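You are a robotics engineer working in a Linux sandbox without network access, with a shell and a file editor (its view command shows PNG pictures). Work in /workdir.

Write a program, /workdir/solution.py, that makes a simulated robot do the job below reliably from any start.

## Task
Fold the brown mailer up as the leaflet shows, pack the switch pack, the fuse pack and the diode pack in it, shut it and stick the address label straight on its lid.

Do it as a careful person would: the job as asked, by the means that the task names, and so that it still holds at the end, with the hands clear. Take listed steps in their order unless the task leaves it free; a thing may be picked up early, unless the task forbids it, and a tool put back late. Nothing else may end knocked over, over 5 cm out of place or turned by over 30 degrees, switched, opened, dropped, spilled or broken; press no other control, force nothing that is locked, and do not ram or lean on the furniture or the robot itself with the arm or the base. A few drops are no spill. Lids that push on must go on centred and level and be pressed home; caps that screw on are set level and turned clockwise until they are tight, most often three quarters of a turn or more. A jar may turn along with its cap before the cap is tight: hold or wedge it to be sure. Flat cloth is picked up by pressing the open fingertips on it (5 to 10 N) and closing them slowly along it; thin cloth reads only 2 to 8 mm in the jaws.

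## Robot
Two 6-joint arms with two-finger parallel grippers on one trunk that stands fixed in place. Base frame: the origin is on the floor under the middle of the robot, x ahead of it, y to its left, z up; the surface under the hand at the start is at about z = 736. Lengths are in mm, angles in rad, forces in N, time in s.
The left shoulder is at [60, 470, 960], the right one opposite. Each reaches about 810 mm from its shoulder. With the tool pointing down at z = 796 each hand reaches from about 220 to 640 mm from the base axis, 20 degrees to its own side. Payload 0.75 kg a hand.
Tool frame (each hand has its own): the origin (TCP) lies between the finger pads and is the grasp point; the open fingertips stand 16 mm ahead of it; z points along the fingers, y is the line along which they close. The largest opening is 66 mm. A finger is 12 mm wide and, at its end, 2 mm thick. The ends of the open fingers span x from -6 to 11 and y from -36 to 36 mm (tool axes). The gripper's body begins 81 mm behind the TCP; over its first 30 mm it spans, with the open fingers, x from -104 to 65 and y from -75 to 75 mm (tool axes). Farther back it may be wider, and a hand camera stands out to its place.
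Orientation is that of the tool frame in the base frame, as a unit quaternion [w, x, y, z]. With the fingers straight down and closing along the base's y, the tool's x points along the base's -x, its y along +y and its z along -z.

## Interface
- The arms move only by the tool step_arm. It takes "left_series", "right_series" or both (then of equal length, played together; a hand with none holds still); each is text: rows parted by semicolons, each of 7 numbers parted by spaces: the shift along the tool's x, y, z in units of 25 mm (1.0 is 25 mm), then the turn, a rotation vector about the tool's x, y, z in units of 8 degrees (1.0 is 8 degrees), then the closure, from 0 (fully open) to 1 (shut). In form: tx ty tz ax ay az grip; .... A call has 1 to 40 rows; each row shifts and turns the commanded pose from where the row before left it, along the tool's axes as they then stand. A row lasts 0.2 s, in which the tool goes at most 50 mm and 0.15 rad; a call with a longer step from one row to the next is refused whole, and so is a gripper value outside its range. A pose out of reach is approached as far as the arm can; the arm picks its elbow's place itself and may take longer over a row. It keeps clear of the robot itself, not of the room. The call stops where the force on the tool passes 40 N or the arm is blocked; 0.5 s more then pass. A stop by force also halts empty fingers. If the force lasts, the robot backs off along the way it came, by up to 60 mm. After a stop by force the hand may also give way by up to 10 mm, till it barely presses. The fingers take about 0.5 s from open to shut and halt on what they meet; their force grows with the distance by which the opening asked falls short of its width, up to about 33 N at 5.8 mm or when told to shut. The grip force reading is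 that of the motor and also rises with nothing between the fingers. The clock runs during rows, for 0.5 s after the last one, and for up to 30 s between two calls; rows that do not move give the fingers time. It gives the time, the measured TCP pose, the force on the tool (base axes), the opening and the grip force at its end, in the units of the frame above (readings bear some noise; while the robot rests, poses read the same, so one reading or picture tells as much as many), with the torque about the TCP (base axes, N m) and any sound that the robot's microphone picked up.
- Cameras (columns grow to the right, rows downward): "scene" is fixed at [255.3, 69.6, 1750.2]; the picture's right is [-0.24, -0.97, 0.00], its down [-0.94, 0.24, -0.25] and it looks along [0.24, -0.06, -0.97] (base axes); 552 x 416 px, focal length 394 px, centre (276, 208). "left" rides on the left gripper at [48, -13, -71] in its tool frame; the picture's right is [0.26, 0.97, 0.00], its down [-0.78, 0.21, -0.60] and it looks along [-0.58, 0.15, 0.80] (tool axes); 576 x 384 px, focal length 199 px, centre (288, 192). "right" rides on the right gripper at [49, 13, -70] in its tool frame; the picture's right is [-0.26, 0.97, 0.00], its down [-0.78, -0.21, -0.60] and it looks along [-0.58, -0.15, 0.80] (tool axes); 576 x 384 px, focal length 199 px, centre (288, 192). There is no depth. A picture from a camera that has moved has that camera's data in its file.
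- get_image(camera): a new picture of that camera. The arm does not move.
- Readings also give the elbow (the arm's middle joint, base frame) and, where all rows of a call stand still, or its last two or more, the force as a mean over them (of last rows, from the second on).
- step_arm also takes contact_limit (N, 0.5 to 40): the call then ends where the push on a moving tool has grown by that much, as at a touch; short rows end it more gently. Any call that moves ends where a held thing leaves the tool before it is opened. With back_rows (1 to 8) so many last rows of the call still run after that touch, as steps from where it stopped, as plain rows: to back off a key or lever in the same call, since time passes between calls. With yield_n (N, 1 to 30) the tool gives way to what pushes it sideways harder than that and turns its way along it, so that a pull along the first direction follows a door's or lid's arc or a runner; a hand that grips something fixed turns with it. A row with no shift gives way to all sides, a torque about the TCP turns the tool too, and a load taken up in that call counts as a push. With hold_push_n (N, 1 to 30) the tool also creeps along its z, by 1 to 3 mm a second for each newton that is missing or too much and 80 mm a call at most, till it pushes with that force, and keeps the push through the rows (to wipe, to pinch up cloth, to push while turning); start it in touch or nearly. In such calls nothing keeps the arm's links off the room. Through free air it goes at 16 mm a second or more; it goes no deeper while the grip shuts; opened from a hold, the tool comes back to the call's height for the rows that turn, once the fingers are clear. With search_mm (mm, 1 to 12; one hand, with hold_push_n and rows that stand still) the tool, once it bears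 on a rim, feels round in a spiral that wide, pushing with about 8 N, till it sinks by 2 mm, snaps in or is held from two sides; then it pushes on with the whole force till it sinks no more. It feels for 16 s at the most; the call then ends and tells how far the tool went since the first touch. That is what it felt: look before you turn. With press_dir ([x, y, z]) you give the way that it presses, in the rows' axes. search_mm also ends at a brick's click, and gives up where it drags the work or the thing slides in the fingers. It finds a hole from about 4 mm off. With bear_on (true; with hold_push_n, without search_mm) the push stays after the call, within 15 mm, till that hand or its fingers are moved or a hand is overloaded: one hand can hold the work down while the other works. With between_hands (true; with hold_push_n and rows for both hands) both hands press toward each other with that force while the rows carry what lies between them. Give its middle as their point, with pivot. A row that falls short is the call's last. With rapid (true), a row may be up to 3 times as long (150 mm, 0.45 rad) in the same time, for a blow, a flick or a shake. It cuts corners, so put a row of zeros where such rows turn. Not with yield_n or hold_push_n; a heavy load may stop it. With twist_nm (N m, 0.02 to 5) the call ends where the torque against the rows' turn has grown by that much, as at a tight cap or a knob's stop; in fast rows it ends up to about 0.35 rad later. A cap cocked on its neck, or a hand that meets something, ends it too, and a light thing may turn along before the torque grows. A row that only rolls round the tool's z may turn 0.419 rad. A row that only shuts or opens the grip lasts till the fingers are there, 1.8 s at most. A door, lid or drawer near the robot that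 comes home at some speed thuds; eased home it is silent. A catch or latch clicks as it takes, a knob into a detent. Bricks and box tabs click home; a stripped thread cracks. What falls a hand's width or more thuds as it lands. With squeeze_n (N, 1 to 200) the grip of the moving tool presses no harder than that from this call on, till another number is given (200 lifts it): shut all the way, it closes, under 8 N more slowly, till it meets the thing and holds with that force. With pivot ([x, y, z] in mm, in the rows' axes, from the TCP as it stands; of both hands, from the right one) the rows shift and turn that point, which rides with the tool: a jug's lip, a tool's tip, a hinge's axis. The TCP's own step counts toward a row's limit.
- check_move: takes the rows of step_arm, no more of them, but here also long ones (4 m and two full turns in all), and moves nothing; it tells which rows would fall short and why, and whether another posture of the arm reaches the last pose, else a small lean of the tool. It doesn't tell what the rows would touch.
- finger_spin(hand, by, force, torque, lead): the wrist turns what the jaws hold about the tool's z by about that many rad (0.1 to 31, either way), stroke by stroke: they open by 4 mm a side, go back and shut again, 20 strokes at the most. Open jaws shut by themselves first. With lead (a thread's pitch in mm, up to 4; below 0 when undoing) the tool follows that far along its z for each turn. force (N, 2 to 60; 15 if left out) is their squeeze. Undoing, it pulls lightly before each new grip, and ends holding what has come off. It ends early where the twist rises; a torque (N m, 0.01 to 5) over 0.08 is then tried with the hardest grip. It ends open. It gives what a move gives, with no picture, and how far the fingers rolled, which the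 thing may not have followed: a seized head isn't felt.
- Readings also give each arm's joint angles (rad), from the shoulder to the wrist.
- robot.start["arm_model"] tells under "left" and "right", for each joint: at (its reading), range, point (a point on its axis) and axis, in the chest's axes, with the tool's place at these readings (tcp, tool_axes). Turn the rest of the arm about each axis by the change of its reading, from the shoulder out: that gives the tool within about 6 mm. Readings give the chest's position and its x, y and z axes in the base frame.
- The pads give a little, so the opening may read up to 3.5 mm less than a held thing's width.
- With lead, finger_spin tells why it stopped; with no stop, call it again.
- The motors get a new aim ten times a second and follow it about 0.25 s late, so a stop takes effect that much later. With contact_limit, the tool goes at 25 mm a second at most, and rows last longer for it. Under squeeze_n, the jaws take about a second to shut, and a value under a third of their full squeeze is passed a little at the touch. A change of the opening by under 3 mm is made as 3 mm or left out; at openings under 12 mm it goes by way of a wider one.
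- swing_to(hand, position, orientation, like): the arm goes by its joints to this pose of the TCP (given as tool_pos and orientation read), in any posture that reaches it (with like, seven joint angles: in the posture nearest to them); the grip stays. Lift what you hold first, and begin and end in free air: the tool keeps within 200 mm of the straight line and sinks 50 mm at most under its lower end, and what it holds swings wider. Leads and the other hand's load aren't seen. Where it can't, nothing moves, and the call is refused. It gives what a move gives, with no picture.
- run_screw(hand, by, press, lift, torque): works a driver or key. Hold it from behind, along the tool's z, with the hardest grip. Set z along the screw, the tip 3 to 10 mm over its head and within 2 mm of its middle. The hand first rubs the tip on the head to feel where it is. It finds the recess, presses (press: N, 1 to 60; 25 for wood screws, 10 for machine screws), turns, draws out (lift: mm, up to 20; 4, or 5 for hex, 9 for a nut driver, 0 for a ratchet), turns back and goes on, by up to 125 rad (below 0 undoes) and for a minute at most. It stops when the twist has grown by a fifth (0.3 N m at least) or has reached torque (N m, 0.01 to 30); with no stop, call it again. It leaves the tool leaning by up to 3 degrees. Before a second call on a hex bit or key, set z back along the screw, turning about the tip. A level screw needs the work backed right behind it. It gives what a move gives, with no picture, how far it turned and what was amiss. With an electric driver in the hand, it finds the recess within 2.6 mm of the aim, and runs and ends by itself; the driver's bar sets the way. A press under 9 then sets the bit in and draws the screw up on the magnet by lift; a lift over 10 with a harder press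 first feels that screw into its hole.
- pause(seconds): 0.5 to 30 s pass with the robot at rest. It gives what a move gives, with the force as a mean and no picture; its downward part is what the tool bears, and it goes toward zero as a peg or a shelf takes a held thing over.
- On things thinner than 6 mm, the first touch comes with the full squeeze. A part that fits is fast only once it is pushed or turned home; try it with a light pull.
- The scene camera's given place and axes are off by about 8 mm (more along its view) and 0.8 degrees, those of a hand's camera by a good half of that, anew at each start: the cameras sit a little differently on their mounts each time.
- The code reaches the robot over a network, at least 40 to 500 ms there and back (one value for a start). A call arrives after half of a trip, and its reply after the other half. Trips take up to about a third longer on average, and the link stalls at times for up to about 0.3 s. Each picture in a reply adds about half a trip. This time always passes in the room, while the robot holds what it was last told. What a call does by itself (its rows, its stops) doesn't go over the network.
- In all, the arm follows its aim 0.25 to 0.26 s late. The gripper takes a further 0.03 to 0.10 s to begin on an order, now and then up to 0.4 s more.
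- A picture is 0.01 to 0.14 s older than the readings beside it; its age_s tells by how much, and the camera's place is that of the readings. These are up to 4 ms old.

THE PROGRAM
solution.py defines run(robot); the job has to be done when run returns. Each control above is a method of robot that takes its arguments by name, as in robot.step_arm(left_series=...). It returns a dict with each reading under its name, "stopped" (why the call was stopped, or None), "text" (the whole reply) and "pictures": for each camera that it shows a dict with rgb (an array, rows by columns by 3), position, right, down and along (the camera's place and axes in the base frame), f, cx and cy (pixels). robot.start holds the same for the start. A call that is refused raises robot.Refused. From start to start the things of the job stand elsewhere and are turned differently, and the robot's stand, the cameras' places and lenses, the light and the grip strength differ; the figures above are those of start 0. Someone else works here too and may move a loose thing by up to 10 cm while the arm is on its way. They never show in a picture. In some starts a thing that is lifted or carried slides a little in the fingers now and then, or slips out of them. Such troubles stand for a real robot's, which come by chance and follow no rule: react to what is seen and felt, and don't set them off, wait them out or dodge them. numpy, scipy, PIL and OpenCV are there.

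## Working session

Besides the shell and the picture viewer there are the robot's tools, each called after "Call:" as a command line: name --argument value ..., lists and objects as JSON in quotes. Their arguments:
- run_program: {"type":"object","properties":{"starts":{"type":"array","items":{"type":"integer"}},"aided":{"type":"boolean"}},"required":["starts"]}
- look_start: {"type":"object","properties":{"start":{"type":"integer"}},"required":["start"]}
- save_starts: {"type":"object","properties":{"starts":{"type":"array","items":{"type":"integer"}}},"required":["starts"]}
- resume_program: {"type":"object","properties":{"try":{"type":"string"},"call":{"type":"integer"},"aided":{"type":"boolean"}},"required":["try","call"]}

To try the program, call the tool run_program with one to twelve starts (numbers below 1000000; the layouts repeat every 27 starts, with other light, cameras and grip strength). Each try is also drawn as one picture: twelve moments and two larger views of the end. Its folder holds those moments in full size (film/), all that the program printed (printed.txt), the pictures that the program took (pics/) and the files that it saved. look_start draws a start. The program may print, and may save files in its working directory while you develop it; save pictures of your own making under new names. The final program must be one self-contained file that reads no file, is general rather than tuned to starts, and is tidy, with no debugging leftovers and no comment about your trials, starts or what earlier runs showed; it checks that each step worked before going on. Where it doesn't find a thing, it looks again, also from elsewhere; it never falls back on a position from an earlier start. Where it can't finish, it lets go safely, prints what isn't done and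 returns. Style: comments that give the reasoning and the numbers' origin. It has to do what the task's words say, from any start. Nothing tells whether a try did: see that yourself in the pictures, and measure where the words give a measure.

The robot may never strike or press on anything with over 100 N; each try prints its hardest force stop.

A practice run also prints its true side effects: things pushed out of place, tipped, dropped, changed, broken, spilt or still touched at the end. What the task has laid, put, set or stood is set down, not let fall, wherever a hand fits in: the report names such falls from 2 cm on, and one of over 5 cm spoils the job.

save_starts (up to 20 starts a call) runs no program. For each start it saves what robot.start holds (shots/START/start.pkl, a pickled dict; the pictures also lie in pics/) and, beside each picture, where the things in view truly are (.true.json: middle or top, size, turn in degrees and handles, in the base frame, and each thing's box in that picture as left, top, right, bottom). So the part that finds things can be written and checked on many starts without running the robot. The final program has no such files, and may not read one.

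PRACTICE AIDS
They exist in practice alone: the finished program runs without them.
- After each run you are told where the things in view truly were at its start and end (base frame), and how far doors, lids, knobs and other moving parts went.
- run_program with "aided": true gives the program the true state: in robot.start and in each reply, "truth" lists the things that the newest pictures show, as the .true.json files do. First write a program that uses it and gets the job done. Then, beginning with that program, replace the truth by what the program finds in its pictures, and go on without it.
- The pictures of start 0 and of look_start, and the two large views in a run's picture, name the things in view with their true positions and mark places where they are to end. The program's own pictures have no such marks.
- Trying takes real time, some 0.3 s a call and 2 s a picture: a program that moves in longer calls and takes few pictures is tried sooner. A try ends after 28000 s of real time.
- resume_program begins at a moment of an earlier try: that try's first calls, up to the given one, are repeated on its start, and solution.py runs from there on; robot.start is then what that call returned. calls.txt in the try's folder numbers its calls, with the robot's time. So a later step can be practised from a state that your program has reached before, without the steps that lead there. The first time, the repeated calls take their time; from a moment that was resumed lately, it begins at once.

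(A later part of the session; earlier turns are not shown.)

```bash
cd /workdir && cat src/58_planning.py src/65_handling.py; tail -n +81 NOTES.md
```

```text
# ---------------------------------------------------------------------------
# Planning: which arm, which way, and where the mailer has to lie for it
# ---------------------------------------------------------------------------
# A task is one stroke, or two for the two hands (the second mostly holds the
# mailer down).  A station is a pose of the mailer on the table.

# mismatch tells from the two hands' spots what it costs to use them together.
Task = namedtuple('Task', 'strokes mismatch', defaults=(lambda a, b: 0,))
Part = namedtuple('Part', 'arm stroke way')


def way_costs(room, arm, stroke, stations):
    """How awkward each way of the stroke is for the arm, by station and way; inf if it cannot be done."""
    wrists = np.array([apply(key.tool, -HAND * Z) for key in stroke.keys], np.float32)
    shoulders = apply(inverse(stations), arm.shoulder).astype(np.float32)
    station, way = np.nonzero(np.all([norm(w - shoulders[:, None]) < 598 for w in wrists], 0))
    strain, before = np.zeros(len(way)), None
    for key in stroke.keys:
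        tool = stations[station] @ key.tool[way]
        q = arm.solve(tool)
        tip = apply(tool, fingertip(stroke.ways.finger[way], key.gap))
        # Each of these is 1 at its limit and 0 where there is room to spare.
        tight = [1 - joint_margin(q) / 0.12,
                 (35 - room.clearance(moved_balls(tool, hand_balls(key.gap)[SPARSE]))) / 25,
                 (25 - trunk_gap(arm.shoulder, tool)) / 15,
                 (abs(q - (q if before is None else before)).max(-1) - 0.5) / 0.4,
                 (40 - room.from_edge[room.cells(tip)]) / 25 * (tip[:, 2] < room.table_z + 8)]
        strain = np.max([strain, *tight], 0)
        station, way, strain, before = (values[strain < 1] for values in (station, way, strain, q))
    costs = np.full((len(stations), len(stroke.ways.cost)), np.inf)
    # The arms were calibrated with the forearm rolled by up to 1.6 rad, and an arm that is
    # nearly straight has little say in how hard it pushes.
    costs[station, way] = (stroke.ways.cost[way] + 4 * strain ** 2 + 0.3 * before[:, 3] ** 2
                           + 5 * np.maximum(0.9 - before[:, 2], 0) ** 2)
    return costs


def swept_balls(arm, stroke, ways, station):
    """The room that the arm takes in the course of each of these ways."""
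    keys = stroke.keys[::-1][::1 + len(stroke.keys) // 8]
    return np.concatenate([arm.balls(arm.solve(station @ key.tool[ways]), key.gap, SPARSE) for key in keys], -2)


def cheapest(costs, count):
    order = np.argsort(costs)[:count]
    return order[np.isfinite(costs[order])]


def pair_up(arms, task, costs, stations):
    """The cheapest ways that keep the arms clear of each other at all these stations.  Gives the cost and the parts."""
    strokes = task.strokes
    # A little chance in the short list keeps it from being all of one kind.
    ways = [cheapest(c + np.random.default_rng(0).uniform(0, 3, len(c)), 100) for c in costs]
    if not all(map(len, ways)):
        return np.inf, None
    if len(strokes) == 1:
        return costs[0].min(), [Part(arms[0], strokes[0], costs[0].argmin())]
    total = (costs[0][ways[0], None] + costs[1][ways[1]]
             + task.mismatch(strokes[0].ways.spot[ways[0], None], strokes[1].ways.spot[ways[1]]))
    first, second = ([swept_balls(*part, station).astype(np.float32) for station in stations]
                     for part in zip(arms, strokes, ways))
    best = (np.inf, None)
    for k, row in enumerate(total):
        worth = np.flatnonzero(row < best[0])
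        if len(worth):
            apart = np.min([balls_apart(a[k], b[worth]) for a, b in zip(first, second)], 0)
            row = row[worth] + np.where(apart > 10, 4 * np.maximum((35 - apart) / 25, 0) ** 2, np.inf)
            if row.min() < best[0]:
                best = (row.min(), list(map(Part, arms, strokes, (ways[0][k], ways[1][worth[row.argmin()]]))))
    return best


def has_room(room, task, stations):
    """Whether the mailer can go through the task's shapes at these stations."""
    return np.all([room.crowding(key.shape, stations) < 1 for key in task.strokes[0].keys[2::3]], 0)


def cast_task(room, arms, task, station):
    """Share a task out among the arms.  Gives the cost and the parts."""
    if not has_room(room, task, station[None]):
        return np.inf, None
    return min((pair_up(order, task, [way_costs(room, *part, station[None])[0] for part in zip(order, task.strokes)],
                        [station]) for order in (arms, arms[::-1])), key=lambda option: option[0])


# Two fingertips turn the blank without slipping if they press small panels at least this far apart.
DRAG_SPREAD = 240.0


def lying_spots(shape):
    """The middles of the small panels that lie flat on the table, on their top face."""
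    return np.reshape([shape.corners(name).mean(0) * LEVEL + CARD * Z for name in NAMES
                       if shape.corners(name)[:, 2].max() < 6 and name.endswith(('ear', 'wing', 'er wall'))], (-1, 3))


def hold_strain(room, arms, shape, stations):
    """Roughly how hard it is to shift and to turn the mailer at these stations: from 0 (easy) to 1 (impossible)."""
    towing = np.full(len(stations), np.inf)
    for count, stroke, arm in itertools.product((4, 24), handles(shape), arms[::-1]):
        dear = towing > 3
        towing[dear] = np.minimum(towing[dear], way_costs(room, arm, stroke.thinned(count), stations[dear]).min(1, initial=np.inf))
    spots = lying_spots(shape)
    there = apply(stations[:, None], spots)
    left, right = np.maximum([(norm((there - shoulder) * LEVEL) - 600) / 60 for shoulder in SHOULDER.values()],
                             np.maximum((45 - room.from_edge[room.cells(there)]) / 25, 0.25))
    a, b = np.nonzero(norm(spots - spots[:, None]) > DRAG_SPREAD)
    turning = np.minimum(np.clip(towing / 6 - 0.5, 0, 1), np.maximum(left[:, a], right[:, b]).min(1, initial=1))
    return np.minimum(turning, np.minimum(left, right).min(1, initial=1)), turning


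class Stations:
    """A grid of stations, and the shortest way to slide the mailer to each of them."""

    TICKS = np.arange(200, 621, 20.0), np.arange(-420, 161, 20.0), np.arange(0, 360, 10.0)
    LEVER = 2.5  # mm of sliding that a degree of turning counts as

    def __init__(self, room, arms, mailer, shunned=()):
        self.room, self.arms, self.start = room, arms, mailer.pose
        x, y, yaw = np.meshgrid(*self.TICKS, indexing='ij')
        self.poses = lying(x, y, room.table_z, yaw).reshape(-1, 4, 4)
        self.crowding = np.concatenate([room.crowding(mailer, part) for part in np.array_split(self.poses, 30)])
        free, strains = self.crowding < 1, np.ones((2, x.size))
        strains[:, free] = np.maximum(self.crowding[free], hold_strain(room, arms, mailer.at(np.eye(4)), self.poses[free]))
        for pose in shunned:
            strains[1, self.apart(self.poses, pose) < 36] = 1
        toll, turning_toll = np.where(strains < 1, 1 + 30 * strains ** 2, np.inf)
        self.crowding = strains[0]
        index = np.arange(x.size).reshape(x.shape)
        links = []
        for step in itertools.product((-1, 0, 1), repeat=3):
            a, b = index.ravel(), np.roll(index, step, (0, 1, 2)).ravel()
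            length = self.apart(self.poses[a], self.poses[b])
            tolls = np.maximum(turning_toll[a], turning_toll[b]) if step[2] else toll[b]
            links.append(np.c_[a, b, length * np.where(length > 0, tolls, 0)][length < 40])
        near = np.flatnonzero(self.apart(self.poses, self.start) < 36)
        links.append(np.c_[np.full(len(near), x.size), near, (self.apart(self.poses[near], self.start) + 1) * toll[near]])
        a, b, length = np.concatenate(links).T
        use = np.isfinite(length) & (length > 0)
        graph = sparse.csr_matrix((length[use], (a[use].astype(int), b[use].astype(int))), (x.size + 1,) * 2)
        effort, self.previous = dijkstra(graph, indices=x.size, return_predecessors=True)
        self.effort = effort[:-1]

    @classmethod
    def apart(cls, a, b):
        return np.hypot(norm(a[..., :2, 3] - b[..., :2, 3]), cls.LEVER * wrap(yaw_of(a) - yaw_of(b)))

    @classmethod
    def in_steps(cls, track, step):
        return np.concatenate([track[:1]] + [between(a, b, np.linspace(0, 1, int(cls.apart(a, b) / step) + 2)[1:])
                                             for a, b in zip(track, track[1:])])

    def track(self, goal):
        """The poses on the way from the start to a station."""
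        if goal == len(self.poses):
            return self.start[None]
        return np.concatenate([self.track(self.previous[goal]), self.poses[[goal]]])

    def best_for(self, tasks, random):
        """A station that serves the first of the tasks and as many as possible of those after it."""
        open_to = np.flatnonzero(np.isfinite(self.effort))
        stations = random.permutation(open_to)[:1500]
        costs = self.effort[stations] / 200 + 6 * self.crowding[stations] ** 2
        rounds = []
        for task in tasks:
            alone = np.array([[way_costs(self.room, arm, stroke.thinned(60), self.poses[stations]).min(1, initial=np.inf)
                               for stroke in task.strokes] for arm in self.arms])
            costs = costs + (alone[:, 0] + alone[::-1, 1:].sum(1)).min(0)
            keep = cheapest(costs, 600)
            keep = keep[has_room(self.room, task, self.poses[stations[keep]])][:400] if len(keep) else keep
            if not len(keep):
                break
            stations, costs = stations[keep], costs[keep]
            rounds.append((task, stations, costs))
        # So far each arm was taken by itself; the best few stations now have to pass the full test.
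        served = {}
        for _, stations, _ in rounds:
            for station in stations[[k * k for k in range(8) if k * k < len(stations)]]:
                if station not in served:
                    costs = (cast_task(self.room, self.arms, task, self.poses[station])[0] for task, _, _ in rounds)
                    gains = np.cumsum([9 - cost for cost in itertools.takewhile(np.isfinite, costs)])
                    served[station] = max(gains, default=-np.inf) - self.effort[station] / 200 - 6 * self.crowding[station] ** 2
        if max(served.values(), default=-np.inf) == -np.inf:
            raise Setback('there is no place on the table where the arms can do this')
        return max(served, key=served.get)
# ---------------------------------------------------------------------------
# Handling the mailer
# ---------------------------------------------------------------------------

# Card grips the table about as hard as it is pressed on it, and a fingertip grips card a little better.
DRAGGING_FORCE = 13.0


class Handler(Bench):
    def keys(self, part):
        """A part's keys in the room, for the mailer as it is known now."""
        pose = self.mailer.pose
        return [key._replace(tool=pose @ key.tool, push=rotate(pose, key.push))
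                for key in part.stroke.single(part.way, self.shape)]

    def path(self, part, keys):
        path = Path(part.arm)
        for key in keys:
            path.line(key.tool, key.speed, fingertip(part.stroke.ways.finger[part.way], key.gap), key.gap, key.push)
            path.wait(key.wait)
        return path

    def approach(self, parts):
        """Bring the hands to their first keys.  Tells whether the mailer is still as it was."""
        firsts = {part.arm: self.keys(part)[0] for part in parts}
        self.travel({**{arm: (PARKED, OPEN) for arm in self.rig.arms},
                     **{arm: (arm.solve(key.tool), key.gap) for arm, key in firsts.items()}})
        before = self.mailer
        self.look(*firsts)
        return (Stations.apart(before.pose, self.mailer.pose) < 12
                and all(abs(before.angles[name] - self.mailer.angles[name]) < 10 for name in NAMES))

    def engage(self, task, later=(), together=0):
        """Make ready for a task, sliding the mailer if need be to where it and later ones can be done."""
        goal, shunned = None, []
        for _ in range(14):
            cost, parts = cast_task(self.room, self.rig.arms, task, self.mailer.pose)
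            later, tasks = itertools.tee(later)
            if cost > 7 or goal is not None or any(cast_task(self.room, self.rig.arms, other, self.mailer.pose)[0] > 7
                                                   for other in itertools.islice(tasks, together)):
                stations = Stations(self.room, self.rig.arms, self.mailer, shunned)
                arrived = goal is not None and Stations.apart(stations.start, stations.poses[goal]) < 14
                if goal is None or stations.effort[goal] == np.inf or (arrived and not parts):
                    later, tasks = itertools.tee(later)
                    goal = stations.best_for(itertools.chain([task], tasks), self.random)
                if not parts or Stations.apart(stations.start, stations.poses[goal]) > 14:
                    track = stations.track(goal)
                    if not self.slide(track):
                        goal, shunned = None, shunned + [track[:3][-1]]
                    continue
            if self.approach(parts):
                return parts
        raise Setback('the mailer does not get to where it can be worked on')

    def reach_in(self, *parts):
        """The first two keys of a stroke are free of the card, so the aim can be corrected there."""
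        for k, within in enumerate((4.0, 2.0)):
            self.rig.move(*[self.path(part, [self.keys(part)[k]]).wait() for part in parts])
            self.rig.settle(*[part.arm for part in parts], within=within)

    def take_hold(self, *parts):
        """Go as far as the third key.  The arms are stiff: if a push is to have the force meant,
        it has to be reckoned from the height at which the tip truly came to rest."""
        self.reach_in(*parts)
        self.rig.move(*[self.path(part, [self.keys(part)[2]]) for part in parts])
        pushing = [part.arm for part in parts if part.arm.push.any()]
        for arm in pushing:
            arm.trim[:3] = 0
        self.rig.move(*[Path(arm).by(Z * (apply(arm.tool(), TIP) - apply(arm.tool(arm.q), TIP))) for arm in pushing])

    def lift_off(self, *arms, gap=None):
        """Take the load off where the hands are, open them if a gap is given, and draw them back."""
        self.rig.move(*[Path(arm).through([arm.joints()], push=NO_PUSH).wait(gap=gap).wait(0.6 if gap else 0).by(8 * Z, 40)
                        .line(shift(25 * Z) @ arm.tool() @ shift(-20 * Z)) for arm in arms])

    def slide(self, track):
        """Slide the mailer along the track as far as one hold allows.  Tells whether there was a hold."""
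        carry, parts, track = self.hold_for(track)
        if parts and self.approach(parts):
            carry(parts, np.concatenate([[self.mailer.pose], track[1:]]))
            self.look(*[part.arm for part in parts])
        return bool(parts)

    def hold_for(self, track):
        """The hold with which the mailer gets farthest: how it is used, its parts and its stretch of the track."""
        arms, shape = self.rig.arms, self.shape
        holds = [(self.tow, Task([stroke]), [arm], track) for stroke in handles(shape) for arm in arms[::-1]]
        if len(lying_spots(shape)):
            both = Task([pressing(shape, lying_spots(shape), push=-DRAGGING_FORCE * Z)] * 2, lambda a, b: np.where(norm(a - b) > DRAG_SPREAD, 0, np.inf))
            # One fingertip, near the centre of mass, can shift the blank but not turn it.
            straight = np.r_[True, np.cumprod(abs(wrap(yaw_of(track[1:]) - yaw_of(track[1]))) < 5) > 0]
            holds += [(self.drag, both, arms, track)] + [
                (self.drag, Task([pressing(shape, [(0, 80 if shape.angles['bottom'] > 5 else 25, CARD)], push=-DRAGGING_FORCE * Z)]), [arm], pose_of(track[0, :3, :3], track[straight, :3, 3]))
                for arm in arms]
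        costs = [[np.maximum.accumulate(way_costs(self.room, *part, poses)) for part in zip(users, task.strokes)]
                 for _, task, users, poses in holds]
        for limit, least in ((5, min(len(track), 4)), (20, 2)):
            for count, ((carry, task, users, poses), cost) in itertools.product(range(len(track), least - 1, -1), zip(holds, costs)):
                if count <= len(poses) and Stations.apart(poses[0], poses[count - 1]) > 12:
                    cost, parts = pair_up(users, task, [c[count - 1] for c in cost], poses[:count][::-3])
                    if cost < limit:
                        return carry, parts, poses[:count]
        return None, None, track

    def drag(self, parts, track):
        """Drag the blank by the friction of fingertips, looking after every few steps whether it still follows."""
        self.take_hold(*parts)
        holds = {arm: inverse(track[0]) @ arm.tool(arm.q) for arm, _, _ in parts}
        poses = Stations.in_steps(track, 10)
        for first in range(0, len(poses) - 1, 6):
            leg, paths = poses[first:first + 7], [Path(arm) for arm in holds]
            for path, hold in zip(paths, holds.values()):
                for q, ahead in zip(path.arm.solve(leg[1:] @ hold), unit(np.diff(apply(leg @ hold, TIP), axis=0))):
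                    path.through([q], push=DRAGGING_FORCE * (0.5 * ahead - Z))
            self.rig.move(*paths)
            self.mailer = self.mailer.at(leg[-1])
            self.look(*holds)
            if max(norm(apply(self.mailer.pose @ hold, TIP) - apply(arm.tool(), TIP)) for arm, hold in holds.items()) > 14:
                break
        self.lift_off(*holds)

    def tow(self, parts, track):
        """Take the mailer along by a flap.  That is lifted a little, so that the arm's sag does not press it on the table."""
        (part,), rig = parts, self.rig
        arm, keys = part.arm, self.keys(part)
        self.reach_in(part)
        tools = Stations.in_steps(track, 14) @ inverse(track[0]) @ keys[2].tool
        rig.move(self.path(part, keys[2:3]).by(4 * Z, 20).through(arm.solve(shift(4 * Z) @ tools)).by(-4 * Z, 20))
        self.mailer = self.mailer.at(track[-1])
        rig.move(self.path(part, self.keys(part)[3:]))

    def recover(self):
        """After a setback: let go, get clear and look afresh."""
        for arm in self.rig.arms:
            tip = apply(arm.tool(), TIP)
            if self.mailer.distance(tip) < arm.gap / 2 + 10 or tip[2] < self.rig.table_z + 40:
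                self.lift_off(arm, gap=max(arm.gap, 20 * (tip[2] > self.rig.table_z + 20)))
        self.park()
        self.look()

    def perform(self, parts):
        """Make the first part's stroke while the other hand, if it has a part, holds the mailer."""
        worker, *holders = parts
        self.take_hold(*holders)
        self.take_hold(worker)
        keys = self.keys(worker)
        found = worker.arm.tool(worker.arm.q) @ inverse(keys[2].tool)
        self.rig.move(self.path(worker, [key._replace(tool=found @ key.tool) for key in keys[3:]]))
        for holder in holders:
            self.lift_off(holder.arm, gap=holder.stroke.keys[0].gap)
```

```bash
cd /workdir && cat src/35_arms.py src/60_bench.py dev/hooks.py go.sh l.sh
```

```text
# ---------------------------------------------------------------------------
# Driving the arms
# ---------------------------------------------------------------------------

# The servos are springs (N m per rad): to push, a joint is sent past its place.
STIFFNESS = np.array([170.0, 250.0, 230.0, 70.0, 150.0, 25.0])
# The weights of upper arm, forearm and hand: the joint that carries each, its place along the link, and N.
WEIGHTS = (1, 200, 7.8), (2, 170, 7.4), (5, 80, 8.8)
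# A joint sags under its load, and friction, which grows with the load, leaves it short of its command.
SAG = np.array([2, 3, 2, 2, 2, 2]) / 1000  # rad per N m
FRICTION = np.array([2.5, 2, 2, 2.5, 4.5, 2.5]) / 1000  # rad
LOAD_FRICTION = np.array([1.9, 2.1, 1.4, 1.9, 1.9, 1.9]) / 1000  # rad per N m
MOTOR_LOW = np.array([-3.0, -1.7, 0.1, -3.04, 0.15, -3.04])
MOTOR_HIGH = np.array([3.0, 1.405, 2.88, 3.04, 2.19, 3.04])
ROW_SECONDS, ROW_SHIFT, ROW_TURN, CALL_ROWS = 0.2, 49.0, 0.147, 40
NO_PUSH = np.zeros(3)

# One step of a path: joints, opening of the fingers, force that the tip exerts.
Row = namedtuple('Row', 'q gap push')


class Arm:
    """One arm.  Its joint angles are the true ones: the readings plus their calibrated errors."""

    def __init__(self, name, reply):
        self.name, self.shoulder, self.reply = name, SHOULDER[name], reply
        self.nominal_mount = inverse(self.reported()) @ camera_pose(reply['pictures'][name])
        self.set_errors(np.zeros(18))
        self.sent = self.reported()
        self.habits = np.zeros((2, 6))  # this arm's own extra sag and friction, as shares of the usual friction
        self.restart()

    def set_errors(self, errors):
        """Errors of the joints' zeros, of the camera's mount and of the arm's foot, six each."""
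        self.zero = errors[:6]
        self.mount = self.nominal_mount @ nudge(errors[6:12])
        self.foot = self.usual_foot = shift(self.shoulder) @ nudge(errors[12:]) @ shift(-self.shoulder)

    def restart(self):
        """Go on from the measured pose."""
        self.q, self.sense, self.trim, self.push = self.joints(), np.zeros(6), np.zeros(6), NO_PUSH
        self.gap = float(np.clip(self.reading('gripper_width'), 0, OPEN))

    def reading(self, key):
        return np.array(self.reply[f'{self.name}_{key}'], float)

    def reported(self):
        axes = Rotation.from_quat(np.roll(self.reading('orientation'), -1))
        return pose_of(axes.as_matrix(), self.reading('tool_pos'))

    def joints(self):
        return backward(self.shoulder, self.reported()) + self.zero

    def tool(self, q=None):
        """The tool's true pose, at the measured joints unless others are given."""
        return self.foot @ forward(self.shoulder, self.joints() if q is None else q)

    def solve(self, tool):
        return backward(self.shoulder, inverse(self.foot) @ tool)

    def balls(self, q, gap, which=slice(None)):
        frames = link_frames(self.shoulder, q)
        return np.concatenate([moved_balls(self.foot @ frames[-1], hand_balls(gap)[which]),
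                               moved_balls(self.foot @ frames[2], FOREARM_BALLS)], -2)

    def torques(self, link, point, force):
        """What a force at this point of a link (6: the tool) does to the joints, in N m."""
        frames = np.array(link_frames(self.shoulder, self.q))
        moments = np.cross(apply(frames[link], point) - frames[:6, :3, 3], force) / 1000
        return dot(rotate(frames[:6], JOINT_AXES), moments) * (np.arange(6) <= link)

    def command(self, row):
        """The pose to ask for so that the arm ends up at the row's joints with the row's push."""
        self.sense = np.clip(self.sense + (row.q - self.q) / 0.001, -1, 1)
        self.q, self.gap, self.push = row
        load = sum(self.torques(link, place * Z, -weight * Z) for link, place, weight in WEIGHTS)
        effort = self.torques(6, TIP, row.push)
        # Pressing down takes the arm's weight off the joints, and with it most of their friction.
        self.friction, rubbing = (FRICTION + LOAD_FRICTION * abs(net) for net in (load, load - effort))
        lead = (self.friction * self.habits[0] - SAG * load + rubbing * self.sense * (1 + self.habits[1])
                + effort / STIFFNESS + self.trim)
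        return forward(self.shoulder, np.clip(row.q - self.zero + lead, MOTOR_LOW, MOTOR_HIGH))

    def learn(self):
        """After a long move through free air: adapt to how far it missed."""
        miss = np.clip((self.q - self.joints()) / self.friction, -1, 1)
        self.habits += 0.1 * np.array([miss, miss * self.sense])


class Path:
    """Rows for one arm, built up from where it was last sent."""

    def __init__(self, arm):
        self.arm, self.rows = arm, []
        self.last = Row(arm.q, arm.gap, arm.push)

    def through(self, joints, gap=None, push=None):
        """Opening and push change evenly on the way."""
        first = self.last
        gap, push = first.gap if gap is None else gap, first.push if push is None else np.asarray(push)
        for k, q in enumerate(joints, 1):
            share = k / len(joints)
            self.last = Row(q, first.gap + (gap - first.gap) * share, first.push + (push - first.push) * share)
            self.rows.append(self.last)
        return self

    def line(self, tool, speed=100.0, point=TIP, gap=None, push=None):
        start = self.arm.tool(self.last.q)
        rows = max(norm(apply(tool, point) - apply(start, point)) / (speed * ROW_SECONDS),
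                   norm(twist_of(inverse(start) @ tool)[:3]) / 0.1)
        joints = self.arm.solve(between(start, tool, np.linspace(0, 1, int(rows) + 2)[1:], point))
        if joint_margin(joints).min() < -0.06 or abs(np.diff([self.last.q, *joints], axis=0)).max() > 0.6:
            raise Setback(f'the {self.arm.name} arm cannot follow a line')
        return self.through(joints, gap, push)

    def by(self, offset, speed=100.0, **changes):
        return self.line(shift(offset) @ self.arm.tool(self.last.q), speed, **changes)

    def wait(self, seconds=ROW_SECONDS, **changes):
        return self.through([self.last.q] * round(seconds / ROW_SECONDS), **changes)


def joint_line(a, b):
    """Joints from a (left out) to b, in steps of at most 35 mm and 0.13 rad of the tool."""
    tools = forward(np.zeros(3), np.linspace(a, b, 13))
    steps = twist_of(inverse(tools[:-1]) @ tools[1:])
    rows = 12 * max(norm(steps[:, :3]).max() / 0.13, norm(steps[:, 3:]).max() / 35)
    return np.linspace(a, b, int(max(rows, abs(b - a).max() / 0.2)) + 2)[1:]


class Rig:
    """The robot's two arms and three cameras."""

    def __init__(self, robot):
        self.robot = robot
        self.left, self.right = self.arms = [Arm(name, robot.start) for name in SHOULDER]
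        self.scene_pose = camera_pose(robot.start['pictures']['scene'])
        self.table_colours = {}
        self.table_z = 736.0  # from the robot's description; calibration replaces it
        self.heard = ''
        self.resynchronise()

    def other(self, arm):
        return self.right if arm is self.left else self.left

    def take(self, reply):
        for arm in self.arms:
            arm.reply = reply
        self.heard += ''.join(line for line in reply['text'].splitlines() if 'sound' in line)

    def move(self, *paths, **options):
        """Play the paths of one or both arms together."""
        paths = [path for path in paths if path.rows]
        if not paths:
            return
        for path in paths:
            joints, gaps, _ = map(np.array, zip(*path.rows))
            tools = path.arm.tool(joints)
            if (apply(tools, TIP)[:, 2] - abs(tools[:, 2, 1]) * gaps / 2).min() < self.table_z - 6:
                raise Setback('a move would have led into the table')
        # The last row is given twice, so that the arm is at rest when it is read.
        count, rows = max(len(path.rows) for path in paths) + 1, {path.arm: path.rows for path in paths}
        self.play([[(arm.command(rows[arm][:k + 1][-1]) if arm in rows else arm.sent, arm.gap) for arm in self.arms]
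                   for k in range(count)], options)

    def play(self, commands, options):
        """Send commands, each a pose and an opening for either arm, as rows that are short enough."""
        while commands:
            series, sources = ([], []), []
            while commands and len(sources) < CALL_ROWS:
                sources.append(commands)
                steps = np.array([twist_of(inverse(arm.sent) @ pose) for arm, (pose, _) in zip(self.arms, commands[0])])
                parts = int(max(norm(steps[:, :3]).max() / ROW_TURN, norm(steps[:, 3:]).max() / ROW_SHIFT)) + 1
                for arm, step, (_, gap), rows in zip(self.arms, steps / parts, commands[0], series):
                    numbers = (*step[3:] / 25, *np.degrees(step[:3]) / 8, np.clip(1 - gap / OPEN, 0, 1))
                    rows.append(' '.join(f'{number:.6f}' for number in numbers))
                    arm.sent = arm.sent @ nudge(step)
                commands = commands[1:] if parts == 1 else commands
            reply = self.robot.step_arm(left_series=';'.join(series[0]), right_series=';'.join(series[1]), **options)
            self.take(reply)
            if reply['stopped'] or 'out of reach' in reply['text']:
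                self.resynchronise()
                # Card that brushes both fingers counts as a thing held and lost; the move can go on from there.
                brushed = re.search(r'row (\d+).*held thing left', reply['stopped'] or '')
                if not brushed:
                    for arm in self.arms:
                        arm.restart()
                    raise Setback(f"a move was cut short ({str(reply['stopped'] or 'out of reach')[:60]})")
                commands = sources[:int(brushed[1])][-1]

    def resynchronise(self):
        """Rows are relative, so the commanded pose has to be known.  A swing to where the tool is sets it."""
        for arm in self.arms:
            arm.sent = arm.reported()
            try:
                self.take(self.robot.swing_to(
                    hand=arm.name, position=arm.sent[:3, 3].tolist(), like=arm.reading('joint angles').tolist(),
                    orientation=np.roll(Rotation.from_matrix(arm.sent[:3, :3]).as_quat(), 1).tolist()))
            except self.robot.Refused:
                pass

    def pause(self, seconds):
        self.take(self.robot.pause(seconds=seconds))

    def settle(self, *arms, within=0.8):
        """In free air: correct what friction has left of the last move."""
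        for _ in range(6):
            paths = []
            for arm in arms:
                goal, now = arm.q, arm.joints()
                if norm(apply(arm.tool(now), TIP) - apply(arm.tool(goal), TIP)) > within:
                    # Joints within a count of their encoders are left alone.  About half of an error is chance.
                    off = (goal - now) * (abs(goal - now) > [0.0012, 0.0012, 0.0015, 0.004, 0.003, 0.01])
                    arm.q, arm.trim = goal - off, np.clip(arm.trim + off / 2, -0.02, 0.02)
                    paths.append(Path(arm).through([goal]))
            if not paths:
                return
            self.move(*paths)

    def view(self, arm=None):
        """A new picture from an arm's camera, or from the scene camera."""
        name = arm.name if arm else 'scene'
        picture = self.robot.get_image(camera=name)['pictures'][name]
        if name not in self.table_colours:
            self.table_colours[name] = table_colour(picture)
        return View(picture, arm.tool() @ arm.mount if arm else self.scene_pose, self.table_colours[name])
# ---------------------------------------------------------------------------
# The bench: knowing where things are, and getting about among them
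# ---------------------------------------------------------------------------

# With these joints a hand hangs in front of its shoulder, out of the scene camera's way.
PARKED = np.array([0.0, -0.09, 1.78, 0.0, 1.45, 0.0])
# How large the errors in Arm.set_errors are expected to be, from the robot's description.
ERROR_SIZES = np.repeat([0.03, 0.03, 0.008, 4.0, 0.005, 3.0], 3)


class Bench:
    def __init__(self, robot):
        self.rig = Rig(robot)
        self.random = np.random.default_rng(0)
        self.mailer = self.room = self.label = None
        self.packs = {}  # those still on the table

    @property
    def shape(self):
        return self.mailer.at(np.eye(4))

    # Getting about

    def clearance(self, arm, joints, gap, other_balls):
        balls = arm.balls(joints, gap)
        nearest = np.minimum(self.mailer.distance(balls[..., :3]), balls[..., 2] - self.rig.table_z)
        return np.min([(nearest - balls[..., 3]).min(-1), self.room.clearance(balls),
                       balls_apart(balls, other_balls), 3 * trunk_gap(arm.shoulder, arm.tool(joints))], 0)

    def route(self, arm, goal, gap, other_balls, wanted=30.0):
        """Joints that lead to the goal and keep clear of everything, or None.  Detours
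        lift the arm at the shoulder near either end and, failing that, stray at random."""
        lift = -np.eye(6)[1]
        detours = [[]] + [[arm.q + a * lift, goal + b * lift] for a, b in
                          sorted(itertools.product((0.0, 0.12, 0.3, 0.55), repeat=2), key=sum)[1:]]
        stray = self.random.normal(size=(120, 3, 6)) * [0.2, 0.1, 0.25, 0.2, 0.2, 0.2]
        detours += [[arm.q + a + 0.15 * lift, (arm.q + goal) / 2 + b + 0.5 * lift, goal + c + 0.15 * lift]
                    for a, b, c in stray]
        best = (np.inf, None)
        for detour in detours:
            stops = [arm.q, *(np.clip(q, JOINT_LOW, JOINT_HIGH) for q in detour), goal]
            joints = np.concatenate([[arm.q]] + [joint_line(a, b) for a, b in zip(stops, stops[1:])])
            fine = ndimage.zoom(joints, (3, 1), order=1, mode='nearest')
            clear = np.min([self.clearance(arm, fine, g, other_balls) for g in {arm.gap, gap}], 0)
            # Near its ends the route cannot be much clearer than they are.
            way = np.r_[0, np.cumsum(norm(np.diff(arm.tool(fine)[:, :3, 3], axis=0)))]
            needed = np.minimum(wanted, np.minimum(clear[0] + 0.15 * way, clear[-1] + 0.15 * (way[-1] - way)))
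            lack = (needed - clear).max()
            if lack < best[0] and clear.min() > min(6, clear[0] - 2, clear[-1] - 2):
                best = (lack, joints[1:])
                if lack < 3:
                    break
        return best[1]

    def travel(self, goals, wanted=30.0):
        """Bring one or both arms to their goals, each given as (joints, opening)."""
        for order in itertools.permutations(goals):
            standing = {arm: arm.balls(arm.q, arm.gap) for arm in self.rig.arms}
            paths = []
            for arm in order:
                joints = self.route(arm, *goals[arm], standing[self.rig.other(arm)], wanted)
                if joints is None:
                    break
                standing[arm] = arm.balls(*goals[arm])
                arm.trim = np.zeros(6)  # it belonged to the old posture
                paths.append(Path(arm).through(joints, goals[arm][1], NO_PUSH).wait())
            else:
                steps = np.arange(max(len(path.rows) for path in paths))
                swept = [path.arm.balls(np.array([row.q for row in path.rows]).take(steps, 0, mode='clip'), OPEN)
                         for path in paths]
                for together in [paths] if balls_apart(swept[0], swept[-1]).min() > 25 else zip(paths):
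                    self.rig.move(*together)
                for path in paths:
                    if len(path.rows) > 4:
                        path.arm.learn()
                return
        raise Setback('there is no clear way for the arms')

    def park(self, *arms):
        self.travel({arm: (PARKED, OPEN) for arm in arms or self.rig.arms})

    def viewpoints(self, arm, target, distances, clear=40.0, elevations=(40, 88)):
        """Random postures in which the hand's camera has the target in the part
        of its picture that the fingers leave free."""
        count = 1500
        axes = leaning(*self.random.uniform([0, elevations[0], 0], [360, elevations[1], 360], (count, 3)).T)
        aim = turn(X, self.random.uniform(-25, -5, count)) @ turn(Y, self.random.uniform(-15, 15, count))
        camera = shift(target) @ axes @ shift(np.outer(self.random.uniform(*distances, count), -Z)) @ aim
        joints = arm.solve(camera @ inverse(arm.mount))
        joints = joints[(joint_margin(joints) > 0.1) & (abs(joints[:, 3]) < 1.6)]
        other = self.rig.other(arm)
        return joints[self.clearance(arm, joints, OPEN, other.balls(other.q, other.gap)) > clear]

    # Finding things

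    def survey(self, view):
        """Find the packs, the label and the obstacles in a scene picture taken with the arms parked."""
        z = self.rig.table_z
        found = {name: spot(view, name, (480, 50, z + PACK_HEIGHT), 330, range(0, 180, 10), 3) for name in PACKS}
        score, self.label = spot(view, 'label', (560, 100, z + LABEL_HEIGHT), 280, range(-175, 0, 5), 3)
        self.packs = {name: pose for name, (score, pose) in found.items()}
        self.room = Room(view, self.mailer, self.packs, self.label)

    def calibrate(self):
        """The flat blank is a target of known shape.  Pictures of it from many postures
        give each arm's errors, the table's height and the scene camera's true pose."""
        rig = self.rig
        scene = rig.view()
        score, self.mailer = search(scene, Mailer(shift([450, -130, rig.table_z])), 300, range(0, 360, 4))
        if score < 0.6:
            raise Setback('the blank is not in sight')
        self.survey(scene)
        sightings = {arm: self.sight_blank(arm) for arm in rig.arms}

        def misfit(x):
            rows = [x[4:]]
            for arm, errors in zip(rig.arms, x[4:].reshape(2, -1)):
                arm.set_errors(errors * ERROR_SIZES)
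                readings, cameras, weights = sightings[arm]
                off = twist_of(inverse(lying(*x[:4]) @ cameras) @ arm.tool(readings + arm.zero) @ arm.mount)
                rows.append(np.einsum('nij,nj->ni', weights, off).ravel())
            return np.concatenate(rows)

        first = np.r_[self.mailer.pose[:3, 3], yaw_of(self.mailer.pose), np.zeros(2 * len(ERROR_SIZES))]
        best = optimize.least_squares(misfit, first, loss='soft_l1', f_scale=2.0).x
        scatter = np.sqrt(np.mean(misfit(best) ** 2))
        for arm in rig.arms:
            arm.q = arm.joints()
        rig.table_z, self.mailer = best[2], Mailer(lying(*best[:4]))
        scene = rig.view()
        self.locate_camera(scene, 40)
        rig.scene_pose = scene.pose = self.mailer.pose @ scene.pose
        self.survey(scene)
        return scatter

    def locate_camera(self, view, spread):
        """Give the view its pose in the flat blank's frame."""
        _, seen = search(view, self.mailer, spread, yaw_of(self.mailer.pose) + np.arange(-10, 11, 2))
        view.pose = inverse(seen.pose) @ view.pose
        return fit_camera(view, Mailer())

    def sight_blank(self, arm, count=11):
        """Joint readings, camera poses in the blank's frame and their weights, from postures far apart."""
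        postures = np.concatenate([self.viewpoints(arm, apply(self.mailer.pose, [x, y, 0]), (170, 330), 70, (30, 88))
                                   for x, y in ((0, 0), (0, 140), (-80, 40), (80, 40))])
        chosen = [arm.q]
        for _ in range(count):
            apart = norm((postures[:, None] - chosen) * [3, 3, 3, 1.2, 1.5, 0.6]).min(1)
            chosen.append(postures[apart.argmax()])
        sightings, chosen = [], chosen[1:]
        while chosen:
            self.travel({arm: (chosen.pop(np.argmin(norm(np.array(chosen) - arm.q))), OPEN)}, wanted=60)
            view = self.rig.view(arm)
            information, fitting = self.locate_camera(view, 70)
            if fitting > 70:
                # The encoders' steps alone leave 1.5 mrad and 0.4 mm.
                doubt = np.linalg.inv(information) + np.diag(np.repeat([0.0015, 0.4], 3) ** 2)
                sightings.append((arm.joints() - arm.zero, view.pose, np.linalg.cholesky(np.linalg.inv(doubt)).T))
        self.park(arm)
        if len(sightings) < 6:
            raise Setback(f'the {arm.name} camera saw too little of the blank')
        return tuple(map(np.array, zip(*sightings)))

    def look(self, *arms):
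        """Bring the mailer's pose up to date from the scene camera and these arms' cameras."""
        for arm in self.rig.arms:
            arm.foot = arm.usual_foot
        views = [self.rig.view(arm) for arm in (None, *arms)]
        _, found = search(views[0], self.mailer, 130, yaw_of(self.mailer.pose) + np.arange(-30, 31, 3))
        if norm(found.pose[:3, 3] - self.mailer.pose[:3, 3]) > 8 or abs(yaw_of(inverse(found.pose) @ self.mailer.pose)) > 4:
            self.mailer = found
        self.mailer, _ = fit_mailer(views[:1], self.mailer, (5, 3, 2))
        self.mailer, fitting = fit_mailer(views, self.mailer)
        # What is left of an arm's errors in this posture shows in how far its camera had to give.
        for arm, view in zip(arms, views[1:]):
            arm.foot = view.pose @ inverse(arm.tool() @ arm.mount) @ arm.foot
        return fitting
# ---- development hooks (not part of the final program) ----
import pickle, time, os, sys, traceback, json
np.set_printoptions(suppress=True, linewidth=220, precision=1)
SHORT={'bottom':'tip','front wall':'F','back wall':'B','right front ear':'RFe','right back ear':'RBe','left front ear':'LFe','left back ear':'LBe','right outer wall':'Ro','right wall top':'Rt','right inner wall':'Ri','left outer wall':'Lo','left wall top':'Lt','left inner wall':'Li','lid':'lid','right wing':'Rw','left wing':'Lw','tuck':'tuck'}
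def tname(n): return 'brown mailer '+{'tuck':'tuck flap','right wing':'right lid wing','left wing':'left lid wing'}.get(n,n)
def astr(A): return ' '.join(f'{SHORT[k]}{v:.0f}' for k,v in A.items() if k in SHORT and abs(v)>1.5)
B=None
class Spy:
    def __init__(s,robot,n=0):
        s.r=robot; s.start=robot.start; s.Refused=robot.Refused; s.n=n; s.truth={}; s.fresh={}; s.f=open('log.txt','w',buffering=1); s.pk=open('log.pkl','wb'); s.t=0; s.t0=time.time(); s.note(robot.start)
        global SPY; SPY=s
    def note(s,r):
        s.fresh={t['name']:t for t in r.get('truth') or []}; s.truth.update(s.fresh); s.t=r.get('time',s.t)
    def __getattr__(s,k):
        if k.startswith('__'): raise AttributeError(k)
        def call(**kw):
            r=getattr(s.r,k)(**kw); s.n+=1; s.note(r)
            e={a:b for a,b in r.items() if a!='pictures'}; e.update(n=s.n,call=k,camera=kw.get('camera'),cmd=B and {a.name:(a.sent,a.q,a.sense,a.push,a.zero,a.trim,a.foot,a.mount) for a in B.rig.arms},mailer=B and B.mailer and (B.mailer.pose,B.mailer.angles),true=(s.truth.get('brown mailer'),s.angles()))
            pickle.dump(e,s.pk); s.pk.flush()
            if r.get('stopped'): log('STOP',r['stopped'][:150])
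            for l in r.get('text','').split('\n'):
                if 'sound' in l or 'short' in l: log('  >>',l[:200])
            return r
        return call
    def angles(s):
        A={n:s.truth[tname(n)]['now'] for n in NAMES if tname(n) in s.truth}; t=s.truth.get('brown mailer',{}).get('tilt',0)
        return dict(A,bottom=t*(t>12))
    def tstr(s):
        m=s.truth.get('brown mailer')
        return (f"M{[int(v) for v in m['centre']]}/{m['yaw']:.0f}/{m['tilt']:.0f} " if m else '')+astr(s.angles())
def log(*a): print(SPY.n,f'{SPY.t:.0f}s',*a,file=SPY.f)
def save(b,tag):
    rig=b.rig
    st=dict(n=SPY.n,truth=SPY.truth,arms=[dict(a.__dict__) for a in rig.arms],rig={k:v for k,v in rig.__dict__.items() if k not in('robot','left','right','arms')},
            pose=b.mailer.pose,angles=b.mailer.angles,room=b.room.__dict__,rest={k:v for k,v in b.__dict__.items() if k not in('rig','mailer','room')})
    import gzip; pickle.dump(st,gzip.open(f'state_{SPY.n}.gz','wb',1)); log('SAVED',tag)
def load(b):
    """resume: find the saved state whose readings equal robot.start"""
    import gzip,glob
    me=os.getcwd().split('_')[-1]
    for f in [os.environ['STATE']] if 'STATE' in os.environ else [f for f in open('/workdir/dev/resume.txt').read().split() if f.split('/')[0].split('_')[-1]==me]:
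        st=pickle.load(gzip.open(f'/workdir/runs/{f}.gz' if '/' in f else f'/workdir/mock/{f}.gz'))
        if all(norm(np.subtract(st['arms'][0]['reply'][k],SPY.start[k]))<3 for k in('left_tool_pos','right_tool_pos')) and abs(st['arms'][0]['reply']['time']-SPY.start['time'])<10: break
    else: raise SystemExit('no state matches')
    SPY.n=st['n']; SPY.truth={**st['truth'],**SPY.truth}
    for a,d in zip(b.rig.arms,st['arms']): a.habits=np.zeros((2,6)); a.__dict__.update(d)
    b.rig.__dict__.update(st['rig']); b.mailer=Mailer(st['pose'],st['angles']); b.room=Room.__new__(Room); b.room.__dict__.update(st['room']); b.__dict__.update(st['rest'])
def ps(p): return f'({p[0,3]:.1f},{p[1,3]:.1f})/{yaw_of(p):.1f}'
def wstr(p):
    w=p.stroke.ways; a=w.axes[p.way]; z=-a[:3,2]; az=heading(z); el=np.degrees(np.arcsin(np.clip(z[2],-1,1))); r=-yaw_of(inverse(leaning(az,el,0))@a)%360
    return f'{p.arm.name[0].upper()}@{w.spot[p.way].round().astype(int).tolist()} az{az:.0f} el{el:.0f} r{r:.0f} f{w.follow[p.way]}'.replace(', ',',')
def tipm(b,arm,finger=0,gap=OPEN): return apply(inverse(b.mailer.pose)@arm.tool(),fingertip(finger,gap))
def fm(b,arm): return rotate(inverse(b.mailer.pose),arm.reading('wrist_force')).round()
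def trace(cls,name,show):
    f=getattr(cls,name)
    def g(self,*a,**k):
        r=f(self,*a,**k); t=show(self,r,*a,**k)
        if t: log(name,t)
        return r
    setattr(cls,name,g)
#!/bin/bash
# go.sh tail state : build and dry-run
cd /workdir; [ -n "$2" ] && echo "${@:2}" > dev/resume.txt; python3 build.py dev/aid.py dev/$1.py && python3 dev/mock.py | tail -${N:-14} | cut -c1-200
#!/bin/bash
N=${N:-200} W=${W:-230} ./lg.sh | grep -v -e ' step ' -e ' drag ' -e ' tow ' | sed 's/look ([^ ]* /look /' | grep -v '/0 $'
```

```bash
cd /workdir && cat dev/ed.py && python3 - <<'E'
import sys; sys.path.insert(0,'dev')
from ed import sub
sub('70',"first, 1.8, [last])","first, 1.8, 9, [last])")
sub('55',"push=NO_PUSH, least=38):","push=NO_PUSH, slopes=(38, 360)):")
sub('55',"lack = max(least - shape.slope(name), 0)","lack = np.clip(shape.slope(name), *slopes) - shape.slope(name)")
sub('55',"min(28 + 1.7 * lack, OPEN)","min(28 + 1.7 * abs(lack), OPEN)")
sub('70',"least=91)","slopes=(91, 91))")
E
./go.sh x_back 063_start8/state_81 063_start0/state_210
```

```text
def sub(f,a,b):
    import glob
    f=glob.glob(f'/workdir/src/{f}*.py')[0] if f[0].isdigit() else '/workdir/'+f
    s=open(f).read(); assert s.count(a)==1,(f,a,s.count(a)); open(f,'w').write(s.replace(a,b))
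167 437s step 6 [60, 35]
168 445s engage R@[215,-28,1] az-0 el0 r90 f82 L@[-28,-94,2] az-128 el0 r90 f0
178 468s step 7 [19, 35]
183 495s tow R@[-28,-94,2] az-90 el0 r270 f0(320.0,-120.0)/110.0
184 500s engage L@[199,7,0] az-24 el0 r270 f48 R@[-45,-94,2] az-115 el0 r270 f0
194 528s step 8 [16, 28]
195 536s engage R@[-117,70,0] az150 el37 r90 f0.35 L@[28,-94,2] az-65 el0 r270 f0
205 562s step 9 [28, 28]
206 568s engage R@[-117,-70,0] az-150 el37 r300 f0.15 L@[28,-94,2] az-65 el0 r270 f0
216 594s step 10 [60, 29]
217 599s engage R@[-215,-37,1] az180 el0 r90 f82 L@[28,-94,2] az-65 el0 r270 f0
227 622s step 11 [19, 29]
228 630s engage R@[-199,7,0] az-156 el0 r90 f48 L@[28,-94,2] az-65 el0 r90 f0
238 658s DONE
```

Call:
resume_program --try "063_start8" --call 81 --aided true

```text
start 8: the program crashed; ended at 785 s after 411 calls; force stops 1, the hardest at 46 N; side effects: none; picture: runs/072_start8/film.png
truly, at the start (base frame, mm): brown mailer middle [460.0, -242.0, 746.0], turned 3.0 degrees; switch pack middle [305.0, 65.0, 753.0], turned 39.0 degrees; brown mailer inside top [460.0, -238.0, 748.0], turned 3.0 degrees; fuse pack middle [399.0, 77.0, 753.0], turned 27.0 degrees; diode pack middle [413.0, 158.0, 753.0], turned 112.0 degrees; address label middle [541.0, 6.0, 820.0], turned -60.0 degrees; brown mailer left outer wall middle [346.0, -249.0, 746.0], turned to -0.0 degrees (shut 90.0, open 0.0); brown mailer left wall top middle [311.0, -251.0, 746.0], turned to -0.0 degrees (shut 90.0, open 0.0); brown mailer left back ear middle [353.0, -167.0, 746.0], turned to 0.0 degrees (shut 90.0, open 0.0); brown mailer tuck flap middle [446.0, -1.0, 746.0], turned to -0.0 degrees (shut 90.0, open 0.0); brown mailer left inner wall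 middle [277.0, -253.0, 746.0], turned to -0.0 degrees (shut 90.0, open 0.0); brown mailer left front ear middle [363.0, -330.0, 746.0], turned to -0.0 degrees (shut 90.0, open 0.0); brown mailer back wall middle [456.0, -159.0, 746.0], turned to -0.0 degrees (shut 90.0, open 0.0); brown mailer left lid wing middle [356.0, -84.0, 746.0], turned to 0.0 degrees (shut 90.0, open 0.0); brown mailer front wall middle [465.0, -325.0, 746.0], turned to 0.0 degrees (shut 90.0, open 0.0); brown mailer lid middle [451.0, -78.0, 746.0], turned to -0.0 degrees (shut 90.0, open 0.0)
truly, at the end (base frame, mm): brown mailer middle [336.0, -246.0, 746.0], turned 73.0 degrees; switch pack middle [305.0, 65.0, 753.0], turned 39.0 degrees; brown mailer inside top [332.0, -245.0, 748.0], turned 73.0 degrees; fuse pack middle [399.0, 77.0, 753.0], turned 27.0 degrees; diode pack middle [413.0, 158.0, 753.0], turned 112.0 degrees; address label middle [542.0, 6.0, 820.0], turned -60.0 degrees; brown mailer left lid wing middle [239.0, -315.0, 857.0], turned to 0.1 degrees (shut 90.0, open 0.0); brown mailer tuck flap middle [256.0, -221.0, 934.0], turned to -0.4 degrees (shut 90.0, open 0.0); brown mailer left front ear middle [361.0, -360.0, 776.0], turned to -10.7 degrees (shut 90.0, open 0.0); brown mailer left inner wall middle [282.0, -422.0, 746.0], turned to -0.0 degrees (shut 90.0, open 0.0); brown mailer left wall top middle [292.0, -389.0, 746.0], turned to -0.0 degrees (shut 90.0, open 0.0); brown mailer left back ear middle [247.0, -326.0, 775.0], turned to -7.7 degrees (shut 90.0, open 0.0); brown mailer lid middle [266.0, -225.0, 857.0], turned to 5.7 degrees (shut 90.0, open 0.0); brown mailer left outer wall middle [302.0, -356.0, 746.0], turned to 0.1 degrees (shut 90.0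, open 0.0); brown mailer front wall middle [387.0, -261.0, 778.0], turned to 87.4 degrees (shut 90.0, open 0.0); thumb screw middle [493.0, -678.0, 803.0], turned -89.0 degrees
truly, parts that move: brown mailer left outer wall turns from 90 (shut) to 0 (open) degrees: -0 at the start, -0 to 4.2 on the way, 0.1 at the end; brown mailer left wall top turns from 90 (shut) to 0 (open) degrees: -0 at the start, -0.3 to 0.2 on the way, -0 at the end; brown mailer left back ear turns from 90 (shut) to 0 (open) degrees: 0 at the start, -7.7 to 1.1 on the way, -7.7 at the end; brown mailer tuck flap turns from 90 (shut) to 0 (open) degrees: -0 at the start, -0.4 to -0 on the way, -0.4 at the end; brown mailer left inner wall turns from 90 (shut) to 0 (open) degrees: -0 at the start, -0.3 to 0.1 on the way, -0 at the end; brown mailer left front ear turns from 90 (shut) to 0 (open) degrees: -0 at the start, -24.3 to -0 on the way, -10.7 at the end; brown mailer back wall turns from 90 (shut) to 0 (open) degrees: -0 at the start, -0 to 145.6 on the way, 76.5 at the end; brown mailer left lid wing turns from 90 (shut) to 0 (open) degrees: 0 at the start, 0 to 0.2 on the way, 0.1 at the end
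test
```

```bash
cd /workdir && W=330 ./l.sh
```

```text
== 072_start8
84 172s look M[460,-229,779]/4/38 B38 tip38
90 183s look M[438,-254,779]/10/38 B38 tip38
93 187s engage R@[55,-94,2] az-90 el0 r90 f0
101 204s perform F58 tip0 T4|F105|F82 T3|F54
103 204s look M[440,-264,746]/10/0 F54 B36
110 222s   >> right hand out of reach, approached as far as the arm can: row 18 (row 18: joint 4 at its end (1 is at the shoulder); short by 2.0 mm and 0.07 rad)
112 224s SETBACK 2 a move was cut short (out of reach)
114 231s look M[467,-208,746]/-26/0 F50 B35
118 246s look M[467,-208,746]/-26/0 F50 B36
125 262s look M[441,-261,746]/-100/0 F50 B35
135 288s look M[464,-201,746]/180/0 F49 B34
152 314s look M[460,-214,746]/177/0 F49 B34
174 338s look M[454,-214,746]/177/0 F49 B33
196 361s look M[451,-214,746]/177/0 F49 B33
219 388s look M[451,-212,746]/176/0 F49 B33
246 418s look M[451,-211,746]/175/0 F49 B33
269 445s look M[448,-210,746]/175/0 F49 B33
292 470s look M[447,-210,746]/175/0 F49 B33
319 502s look M[450,-209,746]/174/0 F49 B33
342 529s look M[448,-209,746]/174/0 F49 B33
371 561s look M[481,-186,746]/160/0 F49 B33
375 571s look M[481,-186,746]/159/0 F49 B33
375 571s engage R@[58,196,0] az90 el15 r90 f0.35 L@[140,-25,3] az-30 el54 r225 f0
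389 594s STOP stopped in row 4 (right hand): the force on the tool passed its limit at 46 N (the readings are from after the stop); the commanded pose is now the me
391 596s perform B56|B94 lid3|B141 lid10 RBe-6|B145 lid14 RBe-19
391 596s SETBACK 2 a move was cut short (stopped in row 4 (right hand): the force on the tool passed )
394 607s look M[494,-156,746]/162/0 F49 B84 lid7 RBe-8 LBe-8
403 628s look M[463,-201,746]/160/0 F49 B81 lid7 RBe-8 LBe-8
416 648s look M[461,-244,746]/160/0 F49 B78 lid6 RBe-8 LBe-8
434 677s look M[378,-304,746]/130/0 F47 B77 lid6 RBe-8 LBe-8
449 701s look M[356,-301,746]/110/0 F45 B77 lid6 RBe-8 LBe-8
464 730s look M[338,-246,746]/74/0 F43 B76 lid6 RBe-8 LBe-8
468 738s engage R@[58,-102,0] az-120 el30 r90 f0.2 L@[140,0,3] az30 el54 r90 f0
485 772s perform F66|F138 RFe-4|F145 RFe-17 LFe-17|RFe-21 LFe-21|RFe-24 LFe-24|F110 RFe-11 LFe-11|F87
488 772s look M[336,-246,746]/73/0 F87 B76 lid6 RBe-8 RFe-11 LBe-8 LFe-11
488 772s SETBACK 4 there is no place on the table where the arms can do this
490 781s SETBACK 4 there is no place on the table where the arms can do this
states 93 103 375 468 488
```

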